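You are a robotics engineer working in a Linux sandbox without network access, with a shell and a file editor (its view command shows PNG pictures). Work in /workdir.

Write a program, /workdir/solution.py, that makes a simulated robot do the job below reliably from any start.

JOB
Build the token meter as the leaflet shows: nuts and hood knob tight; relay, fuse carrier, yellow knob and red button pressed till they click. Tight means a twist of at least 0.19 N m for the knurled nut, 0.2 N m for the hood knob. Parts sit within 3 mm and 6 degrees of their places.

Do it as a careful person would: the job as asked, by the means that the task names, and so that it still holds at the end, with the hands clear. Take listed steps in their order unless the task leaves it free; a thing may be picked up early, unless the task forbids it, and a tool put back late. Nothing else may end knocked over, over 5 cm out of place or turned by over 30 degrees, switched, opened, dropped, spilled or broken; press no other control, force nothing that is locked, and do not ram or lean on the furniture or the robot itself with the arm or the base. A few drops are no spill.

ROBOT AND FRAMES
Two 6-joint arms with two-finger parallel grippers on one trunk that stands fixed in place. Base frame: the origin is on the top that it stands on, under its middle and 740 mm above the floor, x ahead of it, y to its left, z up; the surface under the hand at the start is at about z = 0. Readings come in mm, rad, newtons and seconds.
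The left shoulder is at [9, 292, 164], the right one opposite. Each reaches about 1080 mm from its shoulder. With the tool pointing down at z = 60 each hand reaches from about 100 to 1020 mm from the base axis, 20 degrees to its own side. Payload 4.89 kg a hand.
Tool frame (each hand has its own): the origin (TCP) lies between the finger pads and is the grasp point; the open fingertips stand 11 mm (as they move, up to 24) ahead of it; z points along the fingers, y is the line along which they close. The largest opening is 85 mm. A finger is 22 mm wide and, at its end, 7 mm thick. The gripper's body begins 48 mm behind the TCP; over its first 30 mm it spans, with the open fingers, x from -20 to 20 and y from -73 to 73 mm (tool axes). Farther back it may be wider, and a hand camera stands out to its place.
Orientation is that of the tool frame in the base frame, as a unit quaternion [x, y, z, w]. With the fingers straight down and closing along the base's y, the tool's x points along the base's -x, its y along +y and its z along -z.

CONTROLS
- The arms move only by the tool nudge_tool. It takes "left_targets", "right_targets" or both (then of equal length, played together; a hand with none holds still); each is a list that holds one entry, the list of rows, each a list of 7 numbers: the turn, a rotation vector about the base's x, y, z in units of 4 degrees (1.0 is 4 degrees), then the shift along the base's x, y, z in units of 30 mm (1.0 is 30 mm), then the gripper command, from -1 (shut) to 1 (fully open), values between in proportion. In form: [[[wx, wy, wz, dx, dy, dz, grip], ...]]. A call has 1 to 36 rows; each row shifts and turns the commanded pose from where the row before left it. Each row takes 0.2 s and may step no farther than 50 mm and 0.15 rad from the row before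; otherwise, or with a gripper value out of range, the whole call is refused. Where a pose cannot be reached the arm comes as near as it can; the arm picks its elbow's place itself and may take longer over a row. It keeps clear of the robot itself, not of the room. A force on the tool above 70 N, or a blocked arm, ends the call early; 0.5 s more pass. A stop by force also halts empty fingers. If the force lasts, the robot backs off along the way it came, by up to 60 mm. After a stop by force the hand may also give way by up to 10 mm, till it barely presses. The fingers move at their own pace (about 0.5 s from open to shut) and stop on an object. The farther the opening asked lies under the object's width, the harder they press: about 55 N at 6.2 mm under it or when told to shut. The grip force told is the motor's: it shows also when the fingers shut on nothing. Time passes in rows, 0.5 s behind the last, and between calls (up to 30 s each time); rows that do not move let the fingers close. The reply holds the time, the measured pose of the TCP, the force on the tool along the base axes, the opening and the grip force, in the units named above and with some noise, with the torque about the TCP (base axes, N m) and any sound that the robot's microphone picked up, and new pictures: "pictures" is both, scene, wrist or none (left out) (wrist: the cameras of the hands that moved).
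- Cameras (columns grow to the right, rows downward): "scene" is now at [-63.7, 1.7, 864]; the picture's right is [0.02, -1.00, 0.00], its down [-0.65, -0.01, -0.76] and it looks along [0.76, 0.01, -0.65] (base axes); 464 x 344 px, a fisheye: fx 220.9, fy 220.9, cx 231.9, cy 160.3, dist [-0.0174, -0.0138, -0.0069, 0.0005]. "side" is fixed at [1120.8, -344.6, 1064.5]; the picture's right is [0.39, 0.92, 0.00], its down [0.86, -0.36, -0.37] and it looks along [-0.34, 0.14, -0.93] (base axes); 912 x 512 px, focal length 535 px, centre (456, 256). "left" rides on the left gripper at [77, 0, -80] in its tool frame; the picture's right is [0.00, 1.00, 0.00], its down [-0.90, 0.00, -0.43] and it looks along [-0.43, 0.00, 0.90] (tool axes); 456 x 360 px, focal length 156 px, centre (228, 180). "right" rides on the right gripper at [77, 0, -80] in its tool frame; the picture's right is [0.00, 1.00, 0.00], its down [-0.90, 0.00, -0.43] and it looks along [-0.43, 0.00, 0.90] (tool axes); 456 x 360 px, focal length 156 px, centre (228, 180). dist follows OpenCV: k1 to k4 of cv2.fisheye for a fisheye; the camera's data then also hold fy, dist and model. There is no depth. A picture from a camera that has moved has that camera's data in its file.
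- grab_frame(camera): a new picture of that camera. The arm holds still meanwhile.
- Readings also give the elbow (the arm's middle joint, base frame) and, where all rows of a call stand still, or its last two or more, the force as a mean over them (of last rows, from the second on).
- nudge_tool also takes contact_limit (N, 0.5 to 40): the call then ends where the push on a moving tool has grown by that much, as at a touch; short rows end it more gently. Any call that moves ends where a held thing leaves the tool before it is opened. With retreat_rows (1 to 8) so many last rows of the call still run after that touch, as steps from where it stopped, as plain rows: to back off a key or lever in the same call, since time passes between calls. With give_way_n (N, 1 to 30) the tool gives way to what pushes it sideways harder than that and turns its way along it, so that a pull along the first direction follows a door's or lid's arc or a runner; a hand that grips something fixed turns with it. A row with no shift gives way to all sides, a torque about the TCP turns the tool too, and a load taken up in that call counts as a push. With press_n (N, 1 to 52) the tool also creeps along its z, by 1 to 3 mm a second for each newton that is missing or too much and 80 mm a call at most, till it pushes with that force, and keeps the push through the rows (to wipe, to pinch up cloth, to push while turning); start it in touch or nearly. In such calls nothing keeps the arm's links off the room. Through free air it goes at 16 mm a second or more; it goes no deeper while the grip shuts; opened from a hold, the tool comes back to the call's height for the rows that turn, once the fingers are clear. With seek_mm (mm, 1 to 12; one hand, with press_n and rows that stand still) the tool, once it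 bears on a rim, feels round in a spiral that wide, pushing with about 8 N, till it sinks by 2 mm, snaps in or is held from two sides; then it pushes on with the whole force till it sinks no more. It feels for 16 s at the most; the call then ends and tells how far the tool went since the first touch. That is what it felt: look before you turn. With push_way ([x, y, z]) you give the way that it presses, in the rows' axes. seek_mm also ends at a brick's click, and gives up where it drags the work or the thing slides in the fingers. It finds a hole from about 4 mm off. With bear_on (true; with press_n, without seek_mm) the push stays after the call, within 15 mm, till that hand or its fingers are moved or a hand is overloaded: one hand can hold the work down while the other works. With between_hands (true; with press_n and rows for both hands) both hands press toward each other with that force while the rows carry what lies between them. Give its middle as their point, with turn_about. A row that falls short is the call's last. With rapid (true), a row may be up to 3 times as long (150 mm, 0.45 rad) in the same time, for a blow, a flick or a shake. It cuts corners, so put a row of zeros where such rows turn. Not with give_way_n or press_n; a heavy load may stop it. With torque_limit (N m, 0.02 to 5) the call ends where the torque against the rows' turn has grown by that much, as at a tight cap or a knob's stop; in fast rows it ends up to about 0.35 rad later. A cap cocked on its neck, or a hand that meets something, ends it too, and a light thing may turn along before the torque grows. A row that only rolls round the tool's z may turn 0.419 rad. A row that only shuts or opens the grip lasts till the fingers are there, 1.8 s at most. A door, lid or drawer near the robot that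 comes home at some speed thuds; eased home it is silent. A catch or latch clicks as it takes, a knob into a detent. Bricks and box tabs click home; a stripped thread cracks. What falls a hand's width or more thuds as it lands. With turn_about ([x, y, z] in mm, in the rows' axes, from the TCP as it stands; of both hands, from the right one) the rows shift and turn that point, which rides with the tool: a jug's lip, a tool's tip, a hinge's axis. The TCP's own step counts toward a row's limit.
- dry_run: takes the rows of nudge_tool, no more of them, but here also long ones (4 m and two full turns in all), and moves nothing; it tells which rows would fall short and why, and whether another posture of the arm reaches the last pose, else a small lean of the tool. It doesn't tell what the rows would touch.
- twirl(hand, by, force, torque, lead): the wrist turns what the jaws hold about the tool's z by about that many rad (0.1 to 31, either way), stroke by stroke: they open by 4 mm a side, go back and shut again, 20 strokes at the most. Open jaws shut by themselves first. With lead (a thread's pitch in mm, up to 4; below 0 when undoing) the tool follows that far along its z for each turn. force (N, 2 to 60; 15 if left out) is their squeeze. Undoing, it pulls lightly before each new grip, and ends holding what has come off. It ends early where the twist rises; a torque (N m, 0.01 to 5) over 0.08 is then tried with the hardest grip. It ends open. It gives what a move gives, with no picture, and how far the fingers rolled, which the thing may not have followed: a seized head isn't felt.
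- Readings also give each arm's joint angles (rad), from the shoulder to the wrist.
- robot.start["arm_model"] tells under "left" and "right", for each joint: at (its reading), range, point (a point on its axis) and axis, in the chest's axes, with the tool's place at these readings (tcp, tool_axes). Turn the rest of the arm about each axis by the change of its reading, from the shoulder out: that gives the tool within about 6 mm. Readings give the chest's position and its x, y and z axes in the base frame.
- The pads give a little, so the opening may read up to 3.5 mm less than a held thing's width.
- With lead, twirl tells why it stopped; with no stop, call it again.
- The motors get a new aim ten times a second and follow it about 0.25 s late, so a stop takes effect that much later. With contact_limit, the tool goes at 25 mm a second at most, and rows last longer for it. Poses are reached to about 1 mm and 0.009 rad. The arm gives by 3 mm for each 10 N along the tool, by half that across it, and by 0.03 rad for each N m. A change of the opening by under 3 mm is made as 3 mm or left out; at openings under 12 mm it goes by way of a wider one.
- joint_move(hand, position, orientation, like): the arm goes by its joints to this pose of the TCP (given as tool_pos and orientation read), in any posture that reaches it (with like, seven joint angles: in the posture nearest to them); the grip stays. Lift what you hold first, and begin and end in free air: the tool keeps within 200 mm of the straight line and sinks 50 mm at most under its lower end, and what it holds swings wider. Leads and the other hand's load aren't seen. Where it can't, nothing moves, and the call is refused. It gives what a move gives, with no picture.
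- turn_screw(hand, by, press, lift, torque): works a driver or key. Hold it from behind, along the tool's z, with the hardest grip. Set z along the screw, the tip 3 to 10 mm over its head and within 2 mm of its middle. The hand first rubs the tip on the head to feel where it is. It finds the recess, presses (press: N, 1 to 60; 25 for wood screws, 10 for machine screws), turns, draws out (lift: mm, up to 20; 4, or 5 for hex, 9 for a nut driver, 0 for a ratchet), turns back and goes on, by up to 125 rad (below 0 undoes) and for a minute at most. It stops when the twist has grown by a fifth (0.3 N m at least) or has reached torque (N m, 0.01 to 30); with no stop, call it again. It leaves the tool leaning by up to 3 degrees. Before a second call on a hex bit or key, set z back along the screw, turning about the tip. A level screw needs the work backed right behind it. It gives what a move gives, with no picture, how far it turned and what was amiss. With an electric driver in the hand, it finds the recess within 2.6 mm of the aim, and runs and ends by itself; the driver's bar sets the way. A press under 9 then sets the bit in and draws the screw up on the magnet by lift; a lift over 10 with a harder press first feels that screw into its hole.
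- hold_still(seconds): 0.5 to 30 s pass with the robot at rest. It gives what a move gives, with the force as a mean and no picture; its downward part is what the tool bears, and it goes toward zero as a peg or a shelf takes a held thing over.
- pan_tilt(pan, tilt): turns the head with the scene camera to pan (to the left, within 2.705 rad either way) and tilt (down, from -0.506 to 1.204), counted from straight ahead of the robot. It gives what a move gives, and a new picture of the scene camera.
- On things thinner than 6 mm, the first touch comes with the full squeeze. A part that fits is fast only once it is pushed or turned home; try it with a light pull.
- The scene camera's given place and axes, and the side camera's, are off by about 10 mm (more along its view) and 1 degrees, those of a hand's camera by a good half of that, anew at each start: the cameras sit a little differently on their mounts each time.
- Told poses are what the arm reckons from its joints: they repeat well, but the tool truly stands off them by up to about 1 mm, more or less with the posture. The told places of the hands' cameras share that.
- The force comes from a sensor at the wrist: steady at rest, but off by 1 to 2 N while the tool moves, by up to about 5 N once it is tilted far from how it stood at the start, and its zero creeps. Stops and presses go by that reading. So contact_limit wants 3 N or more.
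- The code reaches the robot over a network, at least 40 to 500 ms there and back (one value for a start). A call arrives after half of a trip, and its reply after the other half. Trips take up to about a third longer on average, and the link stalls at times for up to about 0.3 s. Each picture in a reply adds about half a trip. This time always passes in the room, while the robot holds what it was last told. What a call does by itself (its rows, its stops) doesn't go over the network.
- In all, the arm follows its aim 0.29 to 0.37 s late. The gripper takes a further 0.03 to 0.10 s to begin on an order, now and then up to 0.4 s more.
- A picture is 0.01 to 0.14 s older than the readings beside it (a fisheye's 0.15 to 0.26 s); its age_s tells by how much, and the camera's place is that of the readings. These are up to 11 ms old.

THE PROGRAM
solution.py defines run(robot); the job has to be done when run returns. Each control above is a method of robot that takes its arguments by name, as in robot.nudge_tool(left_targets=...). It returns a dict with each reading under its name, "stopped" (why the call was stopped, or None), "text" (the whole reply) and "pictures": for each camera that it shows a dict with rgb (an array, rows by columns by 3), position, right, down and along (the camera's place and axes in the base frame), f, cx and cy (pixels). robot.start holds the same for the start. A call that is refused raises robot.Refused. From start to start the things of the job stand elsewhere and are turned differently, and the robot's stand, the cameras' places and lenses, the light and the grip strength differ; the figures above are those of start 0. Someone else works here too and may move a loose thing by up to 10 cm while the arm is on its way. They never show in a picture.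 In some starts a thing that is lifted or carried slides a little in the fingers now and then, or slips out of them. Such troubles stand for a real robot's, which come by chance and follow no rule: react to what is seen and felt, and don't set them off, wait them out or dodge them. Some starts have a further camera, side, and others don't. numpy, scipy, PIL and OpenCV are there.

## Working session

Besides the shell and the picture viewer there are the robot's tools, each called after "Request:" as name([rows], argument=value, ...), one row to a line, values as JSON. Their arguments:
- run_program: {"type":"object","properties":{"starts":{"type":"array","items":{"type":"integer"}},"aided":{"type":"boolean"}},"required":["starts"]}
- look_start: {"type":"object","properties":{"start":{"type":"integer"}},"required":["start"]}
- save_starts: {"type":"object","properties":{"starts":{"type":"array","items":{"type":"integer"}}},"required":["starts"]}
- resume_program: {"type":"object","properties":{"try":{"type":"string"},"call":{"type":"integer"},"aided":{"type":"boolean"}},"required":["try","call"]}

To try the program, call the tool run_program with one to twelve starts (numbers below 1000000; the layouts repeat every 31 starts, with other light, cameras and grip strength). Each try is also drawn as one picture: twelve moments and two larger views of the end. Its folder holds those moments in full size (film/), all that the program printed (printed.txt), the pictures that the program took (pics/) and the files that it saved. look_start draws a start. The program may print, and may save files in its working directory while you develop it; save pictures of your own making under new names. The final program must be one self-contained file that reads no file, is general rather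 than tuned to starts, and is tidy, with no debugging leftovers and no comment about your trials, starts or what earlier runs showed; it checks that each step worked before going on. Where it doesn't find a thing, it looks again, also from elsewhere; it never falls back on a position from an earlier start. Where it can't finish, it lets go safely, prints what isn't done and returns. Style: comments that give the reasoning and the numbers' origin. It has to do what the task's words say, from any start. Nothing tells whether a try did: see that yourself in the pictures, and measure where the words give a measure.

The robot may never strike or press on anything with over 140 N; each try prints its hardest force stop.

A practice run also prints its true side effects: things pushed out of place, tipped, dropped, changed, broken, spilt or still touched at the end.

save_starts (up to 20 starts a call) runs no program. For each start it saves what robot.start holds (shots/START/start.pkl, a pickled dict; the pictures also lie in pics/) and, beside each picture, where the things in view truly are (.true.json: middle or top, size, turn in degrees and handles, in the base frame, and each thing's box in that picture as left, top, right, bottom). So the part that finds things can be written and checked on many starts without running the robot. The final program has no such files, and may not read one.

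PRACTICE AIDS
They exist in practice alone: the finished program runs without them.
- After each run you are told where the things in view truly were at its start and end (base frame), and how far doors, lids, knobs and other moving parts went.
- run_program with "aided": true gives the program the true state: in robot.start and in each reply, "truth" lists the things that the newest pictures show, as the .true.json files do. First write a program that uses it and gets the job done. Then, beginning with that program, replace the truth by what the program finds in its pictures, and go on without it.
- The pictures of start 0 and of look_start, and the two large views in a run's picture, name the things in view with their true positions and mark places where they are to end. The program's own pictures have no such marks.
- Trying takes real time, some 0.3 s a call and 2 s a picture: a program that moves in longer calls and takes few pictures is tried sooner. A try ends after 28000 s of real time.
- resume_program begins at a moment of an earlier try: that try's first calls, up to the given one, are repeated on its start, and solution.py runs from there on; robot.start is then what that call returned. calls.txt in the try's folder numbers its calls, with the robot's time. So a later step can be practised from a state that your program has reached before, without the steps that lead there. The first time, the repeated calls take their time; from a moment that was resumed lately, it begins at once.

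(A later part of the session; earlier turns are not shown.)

```bash
cd /workdir; cat src/m4_planning.py src/m5_grasps.py
```

```text
# ---------------------------------------------------------------- reach and clearance

AREA = ((450, 1030), (-850, 450))   # the mat in x and y, wherever the robot stands along it
DOWN = turn('y', 180)   # fingers straight down, camera on the robot's side
CLEAR = 3.0             # least room between the hand and a thing that it is not to touch


def fingertip(gap):
    """How far the tips stand ahead of the TCP: they swing on links, 11 mm open, 24 mm shut."""
    return math.sqrt(57.5 ** 2 - (gap / 2 - 5.5) ** 2) - 33


def finger_boxes(gap):
    """The pad with its narrower end, its backing and the link behind it, in the tool frame."""
    g, t = gap / 2, fingertip(gap)
    return [b for s in (-1, 1) for b in (box(0, s * (g + 3.5), 22, 7, t - 38, t - 3),
                                         box(0, s * (g + 3.5), 16, 7, t - 3, t),
                                         box(0, s * (g + 10.5), 16, 7, t - 38, t - 7),
                                         box(0, s * (g + 16), 27, 32, t - 58, t - 38))]


# The gripper's body, its neck and the camera, each with some 3 mm to spare.
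HAND_BOXES = [box(0, 0, 44, 150, -100, -47), box(0, 0, 120, 90, -160, -77),
              box(70, 0, 66, 48, -121, -79)]


def arm_posture(side, tools):
    """Solves the arm for a stack of tool poses.

    Returns its links as (start, end, radius), the wrist's roll and the slack to its nearest limit.
    The lengths and side offsets are those of robot.start['arm_model']; the radii take in the
    joints' housings.
    """
    inward = 1.0 if side == 'right' else -1.0
    base = np.array([60.0, -420.0 * inward, 164.0])
    x, z, tcp = tools[:, :3, 0], tools[:, :3, 2], tools[:, :3, 3]
    wrist = tcp - 242 * z
    d = wrist - base
    radius = np.hypot(d[:, 0], d[:, 1])
    swing = np.arctan2(d[:, 1], d[:, 0]) - inward * np.arcsin(134 / np.maximum(radius, 134))
    ahead = np.c_[np.cos(swing), np.sin(swing), 0 * swing]
    across = np.c_[-np.sin(swing), np.cos(swing), 0 * swing]
    axis = unit(np.cross(z, across))
    knuckle = wrist - 100 * axis
    out, up = ((knuckle - base) * ahead).sum(1), knuckle[:, 2] - base[2]
    span = np.hypot(out, up)
    bend = np.arccos(np.clip((span ** 2 + 425 ** 2 - 392 ** 2) / (2 * 425 * span), -1, 1))
    rise = (np.arctan2(up, out) + bend)[:, None]
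    elbow = base + 425 * (np.cos(rise) * ahead + np.sin(rise) * (0, 0, 1))
    roll = np.degrees(np.arctan2(-(x * np.cross(z, axis)).sum(1), -(x * axis).sum(1)))
    # Near full stretch (817) the elbow drops fast, and the wrist rolls 175 degrees at most.
    slack = np.minimum(np.minimum(span - 250, 812 - span), 2 * (172 - np.abs(roll)))
    n = inward * across
    links = [(base + 138 * n, elbow + 138 * n, 56), (elbow + 10 * n, elbow + 150 * n, 76),
             (0.25 * base + 0.75 * elbow + 138 * n, elbow + 138 * n, 78),
             (elbow + 7 * n, knuckle - 127 * n, 54), (knuckle - 150 * n, knuckle, 58),
             (knuckle - 15 * axis, wrist, 50), (wrist - 15 * z, tcp - 140 * z, 48)]
    return links, roll, slack


class Solids:
    """Boxes in any pose, gathered from (pose, boxes) pairs."""

    def __init__(self, groups):
        boxes = [(T, np.array(b, float)) for T, group in groups for b in group]
        self.centres = np.array([apply(T, (b[:3] + b[3:]) / 2) for T, b in boxes])
        self.axes = np.array([T[:3, :3] for T, _ in boxes])
        self.halves = np.array([(b[3:] - b[:3]) / 2 for _, b in boxes])

    def lowest(self, frames):
        """The lowest height of these boxes as they ride on each of the frames."""
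        up = frames[:, 2, :3]
        hang = (np.abs(up @ self.axes) * self.halves[:, None]).sum(-1)
        return (self.centres @ up.T - hang).min(0) + frames[:, 2, 3]

    def distance_to_points(self, points):
        least = np.full(points.size // 3, np.inf)
        for part in np.array_split(np.arange(len(least)), len(least) // 5000 + 1):
            local = (points.reshape(-1, 3)[part] - self.centres[:, None]) @ self.axes
            least[part] = (np.maximum(np.abs(local) - self.halves[:, None], 0) ** 2).sum(-1).min(0)
        return np.sqrt(least).reshape(points.shape[:-1])

    def distance_to_solids(self, others, frames):
        """A lower bound on the distance to the others, as they ride on each of the frames."""
        least = np.full(len(frames), np.inf)
        for centre, axes, half in zip(others.centres, others.axes, others.halves):
            at, axes = frames[:, :3, :3] @ centre + frames[:, :3, 3], frames[:, :3, :3] @ axes
            d = self.centres - at[:, None]
            mixed = np.abs(axes.transpose(0, 2, 1)[:, None] @ self.axes)
            there = np.abs(d @ axes) - half - np.einsum('nbij,bj->nbi', mixed, self.halves)
            here = np.abs(np.einsum('nbi,bij->nbj', d, self.axes)) - self.halves - half @ mixed
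            gaps = [(np.maximum(side, 0) ** 2).sum(-1) for side in (there, here)]
            least = np.minimum(least, np.sqrt(np.maximum(*gaps).min(1)))
        return least


def clearance(side, tools, gap, room, load=(), grasping=False):
    """Room left round the arm, the hand and its load at each tool pose; below 0 out of reach.

    Only for grasping may the fingertips come down to the mat or have something between them.
    """
    tools = np.reshape(tools, (-1, 4, 4))
    links, _, least = arm_posture(side, tools)
    reaches = least > 0
    if reaches.any():
        between = [] if grasping else [box(0, 0, 16, gap, -47, fingertip(gap) - 3)]
        hand = Solids([(np.eye(4), finger_boxes(gap) + between + HAND_BOXES), *load])
        free = np.minimum(room.distance_to_solids(hand, tools[reaches]),
                          hand.lowest(tools[reaches]) + 20 * grasping)
        for start, end, radius in links:
            count = 16 if np.linalg.norm(end[0] - start[0]) > 200 else 4
            points = np.linspace(start[reaches], end[reaches], count)
            distance = np.minimum(room.distance_to_points(points), points[..., 2] + 20)
            free = np.minimum(free, distance.min(0) - radius)
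        least[reaches] = np.minimum(least[reaches], free)
    return least


def to_chart(side, tool):
    """A tool pose as position, lean and yaw, with the yaw counted on through the wrist's range.

    A straight line in these six numbers never winds the wrist past its stop.
    """
    z = tool[:3, 2]
    lean = unit(np.array([z[1], -z[0], 0.0])) * math.acos(np.clip(-z[2], -1, 1))
    yaw = yaw_of(pose(axes=Rotation.from_rotvec(-lean).as_matrix()) @ tool @ DOWN)
    rough = -arm_posture(side, tool[None])[1][0]
    return np.r_[tool[:3, 3], np.degrees(lean[:2]), rough + (yaw - rough + 180) % 360 - 180]


def from_chart(points):
    lean = Rotation.from_rotvec(np.radians(np.c_[points[:, 3:5], np.zeros(len(points))]))
    tools = np.tile(np.eye(4), (len(points), 1, 1))
    tools[:, :3, :3] = (lean * Rotation.from_euler('z', points[:, 5:], degrees=True)).as_matrix()
    tools[:, :3, 3] = points[:, :3]
    return tools @ DOWN


def steps_between(a, b, stride, twist):
    """Even steps from a to b on the chart, without a itself."""
    count = max(np.linalg.norm((b - a)[:3]) / stride, np.linalg.norm((b - a)[3:]) / twist, 1)
    return np.linspace(a, b, math.ceil(count) + 1)[1:]


def hanging(gap, load, tools):
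    """How far the fingers or their load hang below the TCP in each of these poses."""
    return tools[:, 2, 3] - Solids([(np.eye(4), finger_boxes(gap)), *load]).lowest(tools)


def low_way(side, a, b, at_ends, gap, room, load):
    """Corners on the chart of the way on which a load has least far to fall, or None.

    A round part that falls from high up, or on to the meter, may roll off the table. So each point
    of a grid gets the least height that leaves 15 mm of room, and a step costs as much as that
    height, more so near the table's far edge. The hand turns in step with its progress.
    """
    grid = np.array([a[:2], b[:2], *itertools.product(*(range(*span, 16) for span in AREA))])
    grid = grid[cdist(grid, grid[:2]).sum(1) < math.dist(*grid[:2]) + 200]
    away = cdist(grid, grid[:2])
    points = a + away[:, :1] / away.sum(1, keepdims=True) * (b - a)
    points[:, :2] = grid
    hang = hanging(gap, load, from_chart(points))
    need, free = np.minimum((at_ends + 0.4 * away).min(1), 15), np.arange(len(grid)) < 2
    for height in range(20, 150, 12):
        if not free.all():
            points[~free, 2] = hang[~free] + height
            free[~free] = clearance(side, from_chart(points[~free]), gap, room, load) > need[~free]
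    points, hang = points[free], hang[free]
    heights, steps = points[:, 2] - hang, cdist(points[:, :2], points[:, :2])
    costs = ((steps + np.abs(heights - heights[:, None])) * np.maximum(heights, heights[:, None])
             * (1 + 100 / np.maximum(AREA[0][1] - points[:, 0], 30)))
    onward = dijkstra(costs * (steps < 23), indices=1, return_predecessors=True)[1]
    if onward[0] < 0:
        return None
    way = [0]
    while way[-1] != 1:
        way.append(onward[way[-1]])
    # The hand is up one point before it has to be, and stays up one point longer.
    points[way, 2] = hang[way] + maximum_filter1d(heights[way], 3)
    return [a, *points[[0, *way, 1]], b]


def route(side, start, goal, gap, room, load=()):
    """Corners on the chart of a free way from start to goal, or None.

    The wanted room grows with the distance from either end, so the hand leaves and arrives
    closely. An empty hand travels well above everything. The arm follows 0.3 s late and would cut
    a sharp corner, so such a corner is given twice, for a row's wait.
    """
    a, b = to_chart(side, start), to_chart(side, goal)
    at_ends = np.minimum(clearance(side, [start, goal], gap, room, load) - 1, CLEAR)
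    hang, reach = max(hanging(gap, load, np.array([start, goal]))), math.dist(a[:2], b[:2])

    def is_free(corners, wanted):
        for p, q in zip(corners, corners[1:]):
            points = steps_between(p, q, 12, 4)
            need = np.minimum((at_ends + 0.12 * cdist(points, [a, b])).min(1), wanted)
            if (clearance(side, from_chart(points), gap, room, load) < need).any():
                return False
        return True

    def raised(p, z):
        return np.r_[p[:2], max(p[2], z), p[3:]]

    def drawn_in(p, z):
        return raised(p, z) - (0.4 * max(z - p[2], 0), 0, 0, 0, 0, 0)

    def candidates():
        if reach < 60 or min(a[2], b[2]) > hang + 110:
            yield []
        for z in hang + np.array((30, 50, 80, 110, 150, 200, 270)[0 if load else 3:]):
            yield [raised(a, z), raised(b, z)]
            yield [drawn_in(a, z), drawn_in(b, z)]
        random = np.random.default_rng(0)
        for _ in range(150):
            p, q = (end + random.normal((0, 0, 50, 0, 0, 0), (25, 25, 30, 6, 6, 10))
                    for end in (a, b))
            yield [p, random.normal(raised((a + b) / 2, 220), (60, 60, 50, 10, 10, 25)), q]

    corners = low_way(side, a, b, at_ends, gap, room, load) if load and reach > 30 else None
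    if corners and is_free(corners, 2 * CLEAR):
        return corners
    if load: note('NO LOW WAY', corners is not None, reach)  #D
    for wanted in (20, 2 * CLEAR, 0.2):
        for between in candidates():
            if is_free([a, *between, b], wanted):
                return [a, *(corner for corner in between for _ in range(2)), b]
    return None


# ---------------------------------------------------------------- choosing grasps

SIDES = ('right', 'left')
LEANS = sorted(range(-55, 56, 5), key=abs)
ASIDES = sorted(np.linspace(-0.4, 0.4, 9), key=abs)   # off the middle, as shares of the length


@dataclasses.dataclass(eq=False)
class Grasp:
    """A hand's tool pose in the frame of the part that it holds."""
    side: str
    tool: np.ndarray
    width: float
    play: float = 10.0   # how much wider the fingers open to pass the part
    slack: float = 4.0   # how much higher they may stop and still hold it

    @property
    def gap(self):
        return min(self.width + self.play, 85.0)


def tool_for(grip, yaw, lean):
    """The tool pose for a grip, leaning about the closing line so that the pads stay flat."""
    a = math.radians(abs(lean))
    # The pad's end has cut corners; this is how far they hang below a point 8 mm up the pad.
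    hang = max(8 * math.cos(a) + 8 * math.sin(a), 5 * math.cos(a) + 11 * math.sin(a))
    return (flat(grip.x, grip.y, yaw + (90 if grip.axis == 'x' else 0), grip.tips + hang)
            @ turn('y', lean) @ DOWN @ shift(z=8 - fingertip(grip.width)))


def upright(T):
    return T[2, 2] > 0.7


def extent(kind, T):
    """The lowest and highest corner of the box round a part in the pose T."""
    x, y, z = kind.size
    corners = apply(T, list(itertools.product((-x / 2, x / 2), (-y / 2, y / 2), (0, z))))
    return corners.min(0), corners.max(0)


def resting(kind, T):
    """The part turned as in T, with its middle over the origin and its underside at z = 0."""
    low, high = extent(kind, T)
    return shift(*(-(low + high)[:2] / 2), -low[2]) @ T


def rests(kind):
    """The ways in which a part can rest: upright, upside down, or with its top toward x."""
    lying = [turn('y', 90) @ turn('z', spin) for spin in (0, 90, 180, 270)]
    return [resting(kind, T.round()) for T in (np.eye(4), turn('x', 180), *lying)]


def stance(kind, T):
    """Splits a pose into the rest that is nearest to it and the frame in which it rests so."""
    rest = max(rests(kind), key=lambda rest: rest[2, :3] @ T[2, :3])
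    return T @ inv(rest), rest


def lies_flat(kind, T):
    """Whether a part in that pose rests on the mat, as nearly as pictures can tell."""
    frame = stance(kind, T)[0]
    return abs(frame[2, 3]) < 2.5 and frame[2, 2] > math.cos(math.radians(7))


def unrolled(kind, T):
    """Any roll about its axis will do for a round part. With this one, its y axis lies level."""
    if kind.turns != ROUND or abs(T[2, 2]) > 0.99:
        return T
    return T @ turn('z', math.degrees(math.atan2(-T[2, 1], -T[2, 0])))


def turned_over(kind, T):
    return T @ shift(z=kind.size[2]) @ turn('x', 180)


def grasps_on(kind, rest, leans, sides=SIDES, grips=None):
    """Grasps from above on a part that rests so, the most upright first."""
    yaws = (0, 180)
    if upright(rest):
        grips = grips or kind.grips
    else:
        x, y, z = 2 * extent(kind, rest)[1] * (1, 1, 0.5)
        grips = grips or [Grip(axis, width, max(2, z - 16)) for axis, width in (('y', y), ('x', x))]
    if kind.turns == ROUND and abs(rest[2, 2]) > 0.7:
        yaws = ROUND
    return [Grasp(side, inv(rest) @ tool_for(grip, yaw, lean), grip.width)
            for lean in leans for side in sides for grip in grips for yaw in yaws
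            if grip.width < 81]


def tight_grasps(kind, T, depth, play):
    """Every grasp of that depth on a part that may be slanted or hemmed in, the steepest first."""
    grasps, is_round = [], kind.turns == ROUND
    leans = [lean for lean in LEANS if lean % 15 == 0]
    for rest, solid in itertools.product(rests(kind), kind.bulk[:1] if is_round else kind.bulk):
        low, high = np.sort(apply(rest, np.reshape(solid, (2, 3))), axis=0)
        middle, size = (low + high) / 2, high - low
        if rest[2, :3] @ T[2, :3] > 0.5 and np.median(size) > 11.5:
            # A round part on its side has to be held below its axis.
            top = middle[2] + 2 if is_round and not rest[2, 2] else high[2]
            tips = max(top - depth, 2)
            grips = [Grip('xy'[k], size[k], tips, *(middle + aside * size * (k, 1 - k, 0))[:2])
                     for aside in ASIDES[:1 if is_round else None] for k in (0, 1)]
            grasps += [dataclasses.replace(grasp, play=play, slack=max(top - tips - 4, 1))
                       for grasp in grasps_on(kind, rest, leans, grips=grips)]
    downward = {grasp: np.abs(T[2, :3] @ grasp.tool[:3, :3]) for grasp in grasps}
    return sorted((grasp for grasp, (_, y, z) in downward.items() if y < 0.75 and z > 0.6),
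                  key=lambda grasp: -downward[grasp][2].round(2))


def landings(kind, grasp):
    """The poses in which a grasp can let the part go, with 55 degrees of lean at most.

    The flat parts do not stand on edge, but fall upright from a slant of up to 60 degrees.
    """
    level = [rest for rest in rests(kind) if abs(rest[2, :3] @ grasp.tool[:3, 1]) < 0.01]
    slants = [resting(kind, turn(axis, tilt)) for axis in 'xy'
              for tilt in (20, -20, 35, -35, 50, -50) if kind in (BOARD, COVER)]
    return [rest for rest in level + slants if (rest @ grasp.tool)[2, 2] < -0.57]


def fallen(landing):
    """The rest in which a part ends that was let go so."""
    return np.eye(4) if landing[2, 2] > 0.5 else landing


def way_up(tools):
    """The direction that leads most steeply up along the faces of the pads."""
    across = tools[..., :3, 1]
    return unit((0, 0, 1) - across[..., 2:] * across)


def grasp_clearance(kind, grasp, poses, room):
    """For each pose of the part, the least room while the hand comes down to it and closes."""
    hand = Solids([(np.eye(4), finger_boxes(grasp.gap) + HAND_BOXES)])
    passes = (kind.turns == ROUND or
              Solids([(np.eye(4), kind.bulk)]).distance_to_solids(hand, grasp.tool[None])[0] > 0.5)
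    tools = np.reshape(poses, (-1, 4, 4)) @ grasp.tool
    least = np.where(passes & (hand.lowest(tools) > 1), np.inf, -1)
    for height, gap in ((0, grasp.gap), (20, grasp.gap), (40, grasp.gap), (0, grasp.width)):
        left = least > 0
        if left.any():
            there = tools[left]
            there[:, :3, 3] += height * way_up(there)
            least[left] = np.minimum(least[left], clearance(grasp.side, there, gap, room, (), True))
    return least


def workable(kind, grasp, poses, room, need=CLEAR):
    return grasp_clearance(kind, grasp, poses, room) > need


def fitting_choices(kind, place, room):
    """Grasps that can put a part in its place, each with the pose in which the part then ends."""
    # Only the hood has play enough to go on from a leaning hand, or from the far arm.
    grasps = (grasps_on(kind, np.eye(4), (0, -10, 10, -20, 20, -30, 30)) if kind is HOOD
              else grasps_on(kind, np.eye(4), (0,), ['right'], kind.grips[:1]))
    for grasp in grasps:
        if kind.turns == ROUND:
            ends = [place @ tool_for(kind.grips[0], 0, 0) @ inv(grasp.tool)]
        else:
            ends = [place @ turn('z', yaw) for yaw in kind.turns]
        for end in ends:
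            tools = [shift(z=z) @ end @ grasp.tool for z in (0, 90)]
            if (clearance(grasp.side, tools, grasp.width, room) > 2 * CLEAR).all():
                yield grasp, end
                break


def righting_choices(kind, rest, sides):
    """Grasps that lean by about 45 degrees, each with the rest a quarter turn nearer upright."""
    for yaw in (0,) if rest[0, 2] > 0.7 else (0, 90, 180, 270):
        before = turn('z', yaw) @ rest
        x, y, z = 2 * extent(kind, before)[1] * (1, 1, 0.5)
        after = stance(kind, turn('y', -90) @ before)[1]
        # Toward the end that comes up, since the leaning pads hang 11.3 mm below where they hold.
        grip = Grip('y', y, max(1.7, z / 2 - 10), max(x / 8, 13 - x / 2))
        for lean, side, sign in itertools.product((45, 52, 38), sides, (1, -1)):
            if y < 81:
                tool = tool_for(grip, 90 - 90 * sign, sign * lean)
                yield Grasp(side, inv(before) @ tool, y), after


def free_spots(kind, rest, room, near):
    """Poses in which the part would rest on open mat, the nearest first."""
    places = sorted(itertools.product(range(580, 960, 30), range(-640, 260, 30)),
                    key=lambda at: math.dist(at, near))
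    spots = np.array([flat(x, y, yaw) for x, y in places for yaw in range(0, 360, 30)]) @ rest
    return spots[room.distance_to_solids(Solids([(np.eye(4), kind.bulk)]), spots) > 22]


class Transfers:
    """Plans how a part gets to its place.

    A part that lies on its side, or where no fitting grasp reaches it, is first set down on a
    spot from which the rest can be done. The tool poses to avoid are those of failed grasps.
    """

    def __init__(self, thing, fits, room, avoid=()):
        self.kind, self.start, self.fits, self.room = thing.kind, thing.pose, fits, room
        self.avoid = avoid
        self.near = (thing.pose[:2, 3] + 2 * fits[0][1][:2, 3]) / 3
        self.spots, self.destinations = {}, {}

    def moves(self, rest, leans, sides):
        """Grasps on the part as it rests, each with the rest in which it can set the part down."""
        plain = [(grasp, rest) for grasp in grasps_on(self.kind, rest, leans, sides)]
        return plain if upright(rest) else [*righting_choices(self.kind, rest, sides), *plain]

    def onward(self, rest, stops):
        """Grasps from which the part reaches its place with that many more stops on the mat."""
        if stops:
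            return (grasp for grasp, after in self.moves(rest, (0, -20, 20), ['right'])
                    if self.destination(grasp, after, stops - 1) is not None)
        return (grasp for grasp, _ in self.fits if upright(rest))

    def destination(self, grasp, rest, stops):
        """The nearest spot that this grasp can serve and an onward grasp can take from."""
        key = (grasp.side, grasp.tool.tobytes(), rest.tobytes(), stops)
        if key not in self.destinations:
            self.destinations[key] = next(self.handovers(grasp, rest, stops), None)
        return self.destinations[key]

    def handovers(self, grasp, landing, stops):
        kind, rest = self.kind, fallen(landing)
        if next(self.onward(rest, stops), None) is None:
            return
        if rest.tobytes() not in self.spots:
            self.spots[rest.tobytes()] = free_spots(kind, rest, self.room, self.near)
        spots, slant = self.spots[rest.tobytes()], inv(rest) @ landing
        for chunk in np.array_split(spots, len(spots) // 200 + 1):
            # With room to spare, since the part will not end exactly on the spot.
            chunk = chunk[workable(kind, grasp, chunk @ slant, self.room, 2 * CLEAR)]
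            for second in self.onward(rest, stops) if len(chunk) else ():
                yield from chunk[workable(kind, second, chunk, self.room, 3 * CLEAR)] @ slant

    def room_for(self, grasp):
        """The room for a grasp on the part as it lies; none if much the same has failed."""
        tool = self.start @ grasp.tool
        if any(apart(tool, other)[0] < 5 and np.abs(np.diag(inv(tool) @ other)).min() > 0.93
               for other in self.avoid):
            return -1
        return grasp_clearance(self.kind, grasp, self.start, self.room)[0]

    def first_stops(self, moves, *needs):
        """The moves that have the needed room, each with its spot; those with few stops first."""
        room_for = functools.cache(self.room_for)
        for stops, need, (grasp, after) in itertools.product(range(3), needs, moves):
            if (stops or upright(fallen(after))) and room_for(grasp) > need:
                spot = self.destination(grasp, after, stops)
                if spot is not None:
                    yield grasp, spot, False

    def options(self):
        """Next transfers, the best first: a grasp, where it leads, and if that is the place."""
        kind, rest = self.kind, stance(self.kind, self.start)[1]
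        if lies_flat(kind, self.start):
            for grasp, end in self.fits if upright(rest) else ():
                if self.room_for(grasp) > CLEAR:
                    yield grasp, end, True
            yield from self.first_stops(self.moves(rest, LEANS, SIDES), 3 * CLEAR, CLEAR)
            yield from self.first_stops(self.moves(rest, LEANS, SIDES), 0.5)
        # The less room there is, the less the fingers open and the shallower they hold.
        for depth, play, need in ((16, 10, 2), (16, 6, 1), (12, 6, 1), (9, 6, 1),
                                  (12, 5, 0.2), (9, 5, 0.2), (6, 5, 0.2), (4, 5, 0.1)):
            moves = [(grasp, after) for grasp in tight_grasps(kind, self.start, depth, play)
                     for after in landings(kind, grasp)]
            yield from self.first_stops(sorted(moves, key=lambda move: -move[1][2, 2]), need)
```

```bash
cd /workdir; cat src/m6_hand.py src/m1_geometry.py; cat dev/dr.py
```

```text
# ---------------------------------------------------------------- one hand

class Hand:
    """Moves one arm and keeps its last readings."""

    def __init__(self, robot, side):
        self.robot, self.side = robot, side
        self.opening = 85.0
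        self.mount = np.eye(4)   # how the camera truly sits, seen from where it is told to be
        self.load = []           # the pose in the tool frame and the boxes of what it holds
        self.clicked = False
        self.read(robot.start)
        self.aim = self.tool

    def read(self, reply):
        self.reply = reply
        axes = Rotation.from_quat(reply[f'{self.side}_orientation']).as_matrix()
        self.tool = pose(reply[f'{self.side}_tool_pos'], axes)
        self.gap = reply[f'{self.side}_finger_gap']
        self.force = np.array(reply[f'{self.side}_ft_force'])
        self.twist = reply[f'{self.side}_moment'][2]
        # A push fit snaps as it goes home and pops as it comes out again.
        for sound in re.findall(r'\b(snap|pop)\b', reply['text']):
            self.clicked = sound == 'snap'

    def row(self, a, b):
        spin = Rotation.from_matrix(b[:3, :3] @ a[:3, :3].T).as_rotvec(degrees=True)
        return [*(spin / 4).tolist(), *((b - a)[:3, 3] / 30).tolist(), self.opening / 42.5 - 1]

    def send(self, tools, pictures=None, **limit):
        """Runs through the poses, one row each. Returns whether the limit ended it early."""
        for first in range(0, len(tools), 36):
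            batch = tools[first:first + 36]
            options = {f'{self.side}_targets': [list(map(self.row, [self.aim, *batch], batch))]}
            if pictures and first + 36 >= len(tools):
                options['pictures'] = pictures
            self.read(self.robot.nudge_tool(**options, **limit))
            stopped = self.reply['stopped'] or ''
            self.follow(batch[-1], stopped)
            if 'asked' in stopped:
                return True
            if 'left the tool' in stopped:
                raise Slipped(f'the part slipped out of the {self.side} hand')
            if stopped:
                raise Trouble(stopped)
        return False

    def follow(self, goal, stopped):
        """Keeps track of the pose that the motors aim at, since rows count from there."""
        if "row's line" in stopped:
            a, b, at = (to_chart(self.side, T) for T in (self.aim, goal, self.tool))
            self.aim = from_chart(np.array([a + unit(b - a) * (unit(b - a) @ (at - a))]))[0]
        elif stopped or np.linalg.norm(self.force) < 3 and apart(goal, self.tool)[0] > 8:
            note('resync', apart(goal, self.tool))  #D
            self.aim = self.tool
        else:
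            self.aim = goal

    def move(self, goal, stride=20, **options):
        a, b = to_chart(self.side, self.aim), to_chart(self.side, goal)
        return self.send(from_chart(steps_between(a, b, stride, 6)), **options)

    def rise(self, height, stride=10, **options):
        return self.move(shift(z=height) @ self.aim, stride, **options)

    def lower(self, height, limit=5, way=np.array((0, 0, 1))):
        """Goes down along the way till the TCP is at that height. Returns whether it touched."""
        step = way * (height - self.tool[2, 3]) / way[2]
        return self.move(shift(*step) @ self.aim, 2, contact_limit=limit)

    def swing(self, goal, opening, stride, **limit):
        """Sets the fingers, then rolls the wrist to the goal by so many degrees a row."""
        angle, self.opening = change(self.aim, goal)[5], opening
        angles = np.linspace(-angle, 0, math.ceil(abs(angle) / stride) + 1)
        return self.send([self.aim, *(goal @ turn('z', a) for a in angles)], **limit)

    def grip(self, opening, **options):
        self.opening = min(max(opening, 0.0), 85.0)
        self.send([self.aim] * 2, **options)

    def settle(self, goal, stride=8):
        """Goes to the goal and makes up for the miss. The joints step by about 1 mm at the tool."""
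        self.move(goal, stride)
        for _ in range(3):
            if np.hypot(*(goal - self.tool)[:2, 3]) < 0.55 and apart(self.tool, goal)[1] < 0.6:
                break
            self.move(nudged(self.aim, 0.8 * change(self.tool, goal)))

    def press(self, most, deepest):
        """Pushes down till a click, that force or that height of the TCP.

        The arm gives about 1 mm for each 2 N, so a stroke of 3 mm adds 6 N at most. Returns the
        greatest force that was borne before the last stroke.
        """
        borne = 0.0
        for _ in range(20):
            if self.clicked or self.force[2] > most or self.tool[2, 3] < deepest:
                break
            borne = max(borne, self.force[2])
            self.rise(-3, 1)
        return borne

    def ease_off(self):
        for _ in range(4):
            if self.force[2] > 4:
                self.rise(self.force[2] / 2 - 1, 3)

    def way_to(self, goal, room):
        return route(self.side, self.aim, goal, max(self.gap, self.opening), room, self.load)

    def travel(self, goal, room, **options):
        """Goes to the goal by a way that is clear of the room."""
        corners = self.way_to(goal, room)
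        if corners is None:
            raise Trouble(f'the {self.side} hand has no free way to {goal[:3, 3].round()}')
        self.go_along(corners, **options)

    def go_along(self, corners, **options):
        legs = [from_chart(steps_between(a, b, 25 if self.load else 35, 6))
                for a, b in zip(corners, corners[1:])]
        last = legs[-1]
        # Two more rows let the arm catch up before the readings and the picture.
        tools = [*itertools.chain(*legs), last[-1], last[-1]]
        # A thing may have been moved under the goal, so the last of a descent goes by touch.
        low = sum(last[:, 2, 3] - hanging(self.opening, self.load, last) < HOOD.size[2])
        if not low or corners[-1][2] > corners[-2][2]:
            self.send(tools, **options)
            return
        self.send(tools[:-low - 2])
        if self.send(tools[-low - 2:], contact_limit=15, **options):
            raise Trouble(f'the {self.side} hand met something on its way')

    def look(self, tools, room):
        """Takes a picture from the first of these poses that it can get to."""
        for tool in tools:
            if clearance(self.side, tool, self.opening, room, self.load)[0] > 2 * CLEAR:
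                corners = self.way_to(tool, room)
                if corners:
                    self.go_along(corners, pictures='wrist')
                    return View(self)
        raise Trouble(f'the {self.side} hand has no room for a look')

    def back_off(self):
        """Feels its way up. An arm that is nearly stretched draws in, lest its elbow drop."""
        stretched = arm_posture(self.side, self.aim[None])[2][0] < 30
        self.move(shift(-20 * stretched, 0, 50) @ self.aim, 5, contact_limit=15)
"""Builds the token meter in the leaflet's order, guided by the hand cameras and the wrist forces.

Lengths are in mm, angles in degrees, forces in N. A pose is a 4 x 4 matrix.
"""
import contextlib
import dataclasses
import functools
import itertools
import math
import re

import cv2
import numpy as np
from scipy.ndimage import maximum_filter1d
from scipy.sparse.csgraph import dijkstra
from scipy.spatial.distance import cdist
from scipy.spatial.transform import Rotation


class Trouble(Exception):
    """A step did not work out. The message says what was seen or felt."""


class Slipped(Trouble):
    """The part fell out of the fingers."""


# ---------------------------------------------------------------- geometry

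def pose(position=(0, 0, 0), axes=np.eye(3)):
    T = np.eye(4)
    T[:3, :3], T[:3, 3] = axes, position
    return T


def turn(axis, angle):
    return pose(axes=Rotation.from_euler(axis, angle, degrees=True).as_matrix())


def shift(x=0.0, y=0.0, z=0.0):
    return pose((x, y, z))


def flat(x, y, yaw=0.0, z=0.0):
    return shift(x, y, z) @ turn('z', yaw)


def nudged(T, step):
    """T shifted along its own axes by step[:3] and turned about them by step[3:]."""
    return T @ pose(step[:3], Rotation.from_rotvec(np.radians(step[3:])).as_matrix())


def change(A, B):
    """The step by which A is nudged to B."""
    T = inv(A) @ B
    return np.r_[T[:3, 3], Rotation.from_matrix(T[:3, :3]).as_rotvec(degrees=True)]


def inv(T):
    return np.linalg.inv(T)


def apply(T, points):
    return np.asarray(points, float) @ T[:3, :3].T + T[:3, 3]


def unit(v):
    return v / np.maximum(np.linalg.norm(v, axis=-1, keepdims=True), 1e-9)


def yaw_of(T):
    return math.degrees(math.atan2(T[1, 0], T[0, 0]))


def apart(A, B):
    """Distance and angle between two poses."""
    return (np.linalg.norm(A[:3, 3] - B[:3, 3]),
            math.degrees(Rotation.from_matrix(A[:3, :3].T @ B[:3, :3]).magnitude()))


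def box(x, y, size_x, size_y, z0, z1):
    """An upright box, as its lowest and its highest corner."""
    return (x - size_x / 2, y - size_y / 2, z0, x + size_x / 2, y + size_y / 2, z1)


def loop(x, y, size_x, size_y, z):
    """The four sides of a level rectangle."""
    corners = [(x + i * size_x / 2, y + j * size_y / 2, z)
               for i, j in ((-1, -1), (1, -1), (1, 1), (-1, 1))]
    return [(corners[k - 1], corners[k]) for k in range(4)]


def box_lines(b):
    outline = ((b[0] + b[3]) / 2, (b[1] + b[4]) / 2, b[3] - b[0], b[4] - b[1])
    low, high = loop(*outline, b[2]), loop(*outline, b[5])
    return low + high + [(a[0], c[0]) for a, c in zip(low, high)]


def walls(x, y, size_x, size_y, thick, z0, z1):
    """The four boxes that make an open frame."""
    dx, dy = (size_x - thick) / 2, (size_y - thick) / 2
    return ([box(x + s * dx, y, thick, size_y, z0, z1) for s in (-1, 1)]
            + [box(x, y + s * dy, size_x, thick, z0, z1) for s in (-1, 1)])
# parts dropped on the plate's floor: is there a grasp, or a drag to one?  dr.py seed count [k...]
from mv2 import *
def floor_cases(seed,count,ks):
    rng=np.random.default_rng(seed); n=0
    while n<count:
        s,k=int(rng.integers(31)),int(rng.choice(ks)); b,th=world(s,k); kind=th.kind
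        for _ in range(200):
            rest=rests(kind)[rng.choice([0,0,0,1,2,3] if kind is not NUT else [0,1])]
            T=b.plate.pose@flat(rng.uniform(-120,120),rng.uniform(-75,75),rng.uniform(0,360),8)@rest
            if b.room(th).distance_to_solids(Solids([(np.eye(4),kind.bulk)]),(shift(z=1)@T)[None])[0]>0.3: break
        else: continue
        n+=1; th.pose=unrolled(kind,T); yield n,s,k,b,th
def has_plan(b,th,step):
    fits=list(fitting_choices(step.kind,b.base_of(step).pose@step.place,b.room(*b.things)))
    return next((o for spare in (0,-5) for o in Transfers(th,fits,b.room(th,spare=spare)).options()),None)
if __name__=='__main__':
  for n,s,k,b,th in floor_cases(int(sys.argv[1]),int(sys.argv[2]),[int(a) for a in sys.argv[3:]]):
    t0=time.time(); at=inv(b.plate.pose)@th.pose; txt=''
    for attempt in range(4):
        o=has_plan(b,th,STEPS[k])
        if o: txt+=f' ok p{o[0].play:.0f}'; break
        txt+=' NOGRASP'
        if 'drags' not in globals(): break
        t1=time.time(); d=next(drags(th,b.room(th)),None)
        if d is None: txt+=f' NODRAG({time.time()-t1:.0f}s)'; break
        txt+=f' drag{d[2][:2,3].round()}({time.time()-t1:.0f}s)'; th.pose=d[2]@th.pose
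    print(n,s,th.kind.name,'up' if at[2,2]>.7 else 'down' if at[2,2]<-.7 else 'side',at[:2,3].round(),txt,f'{time.time()-t0:.0f}s',flush=True)
```

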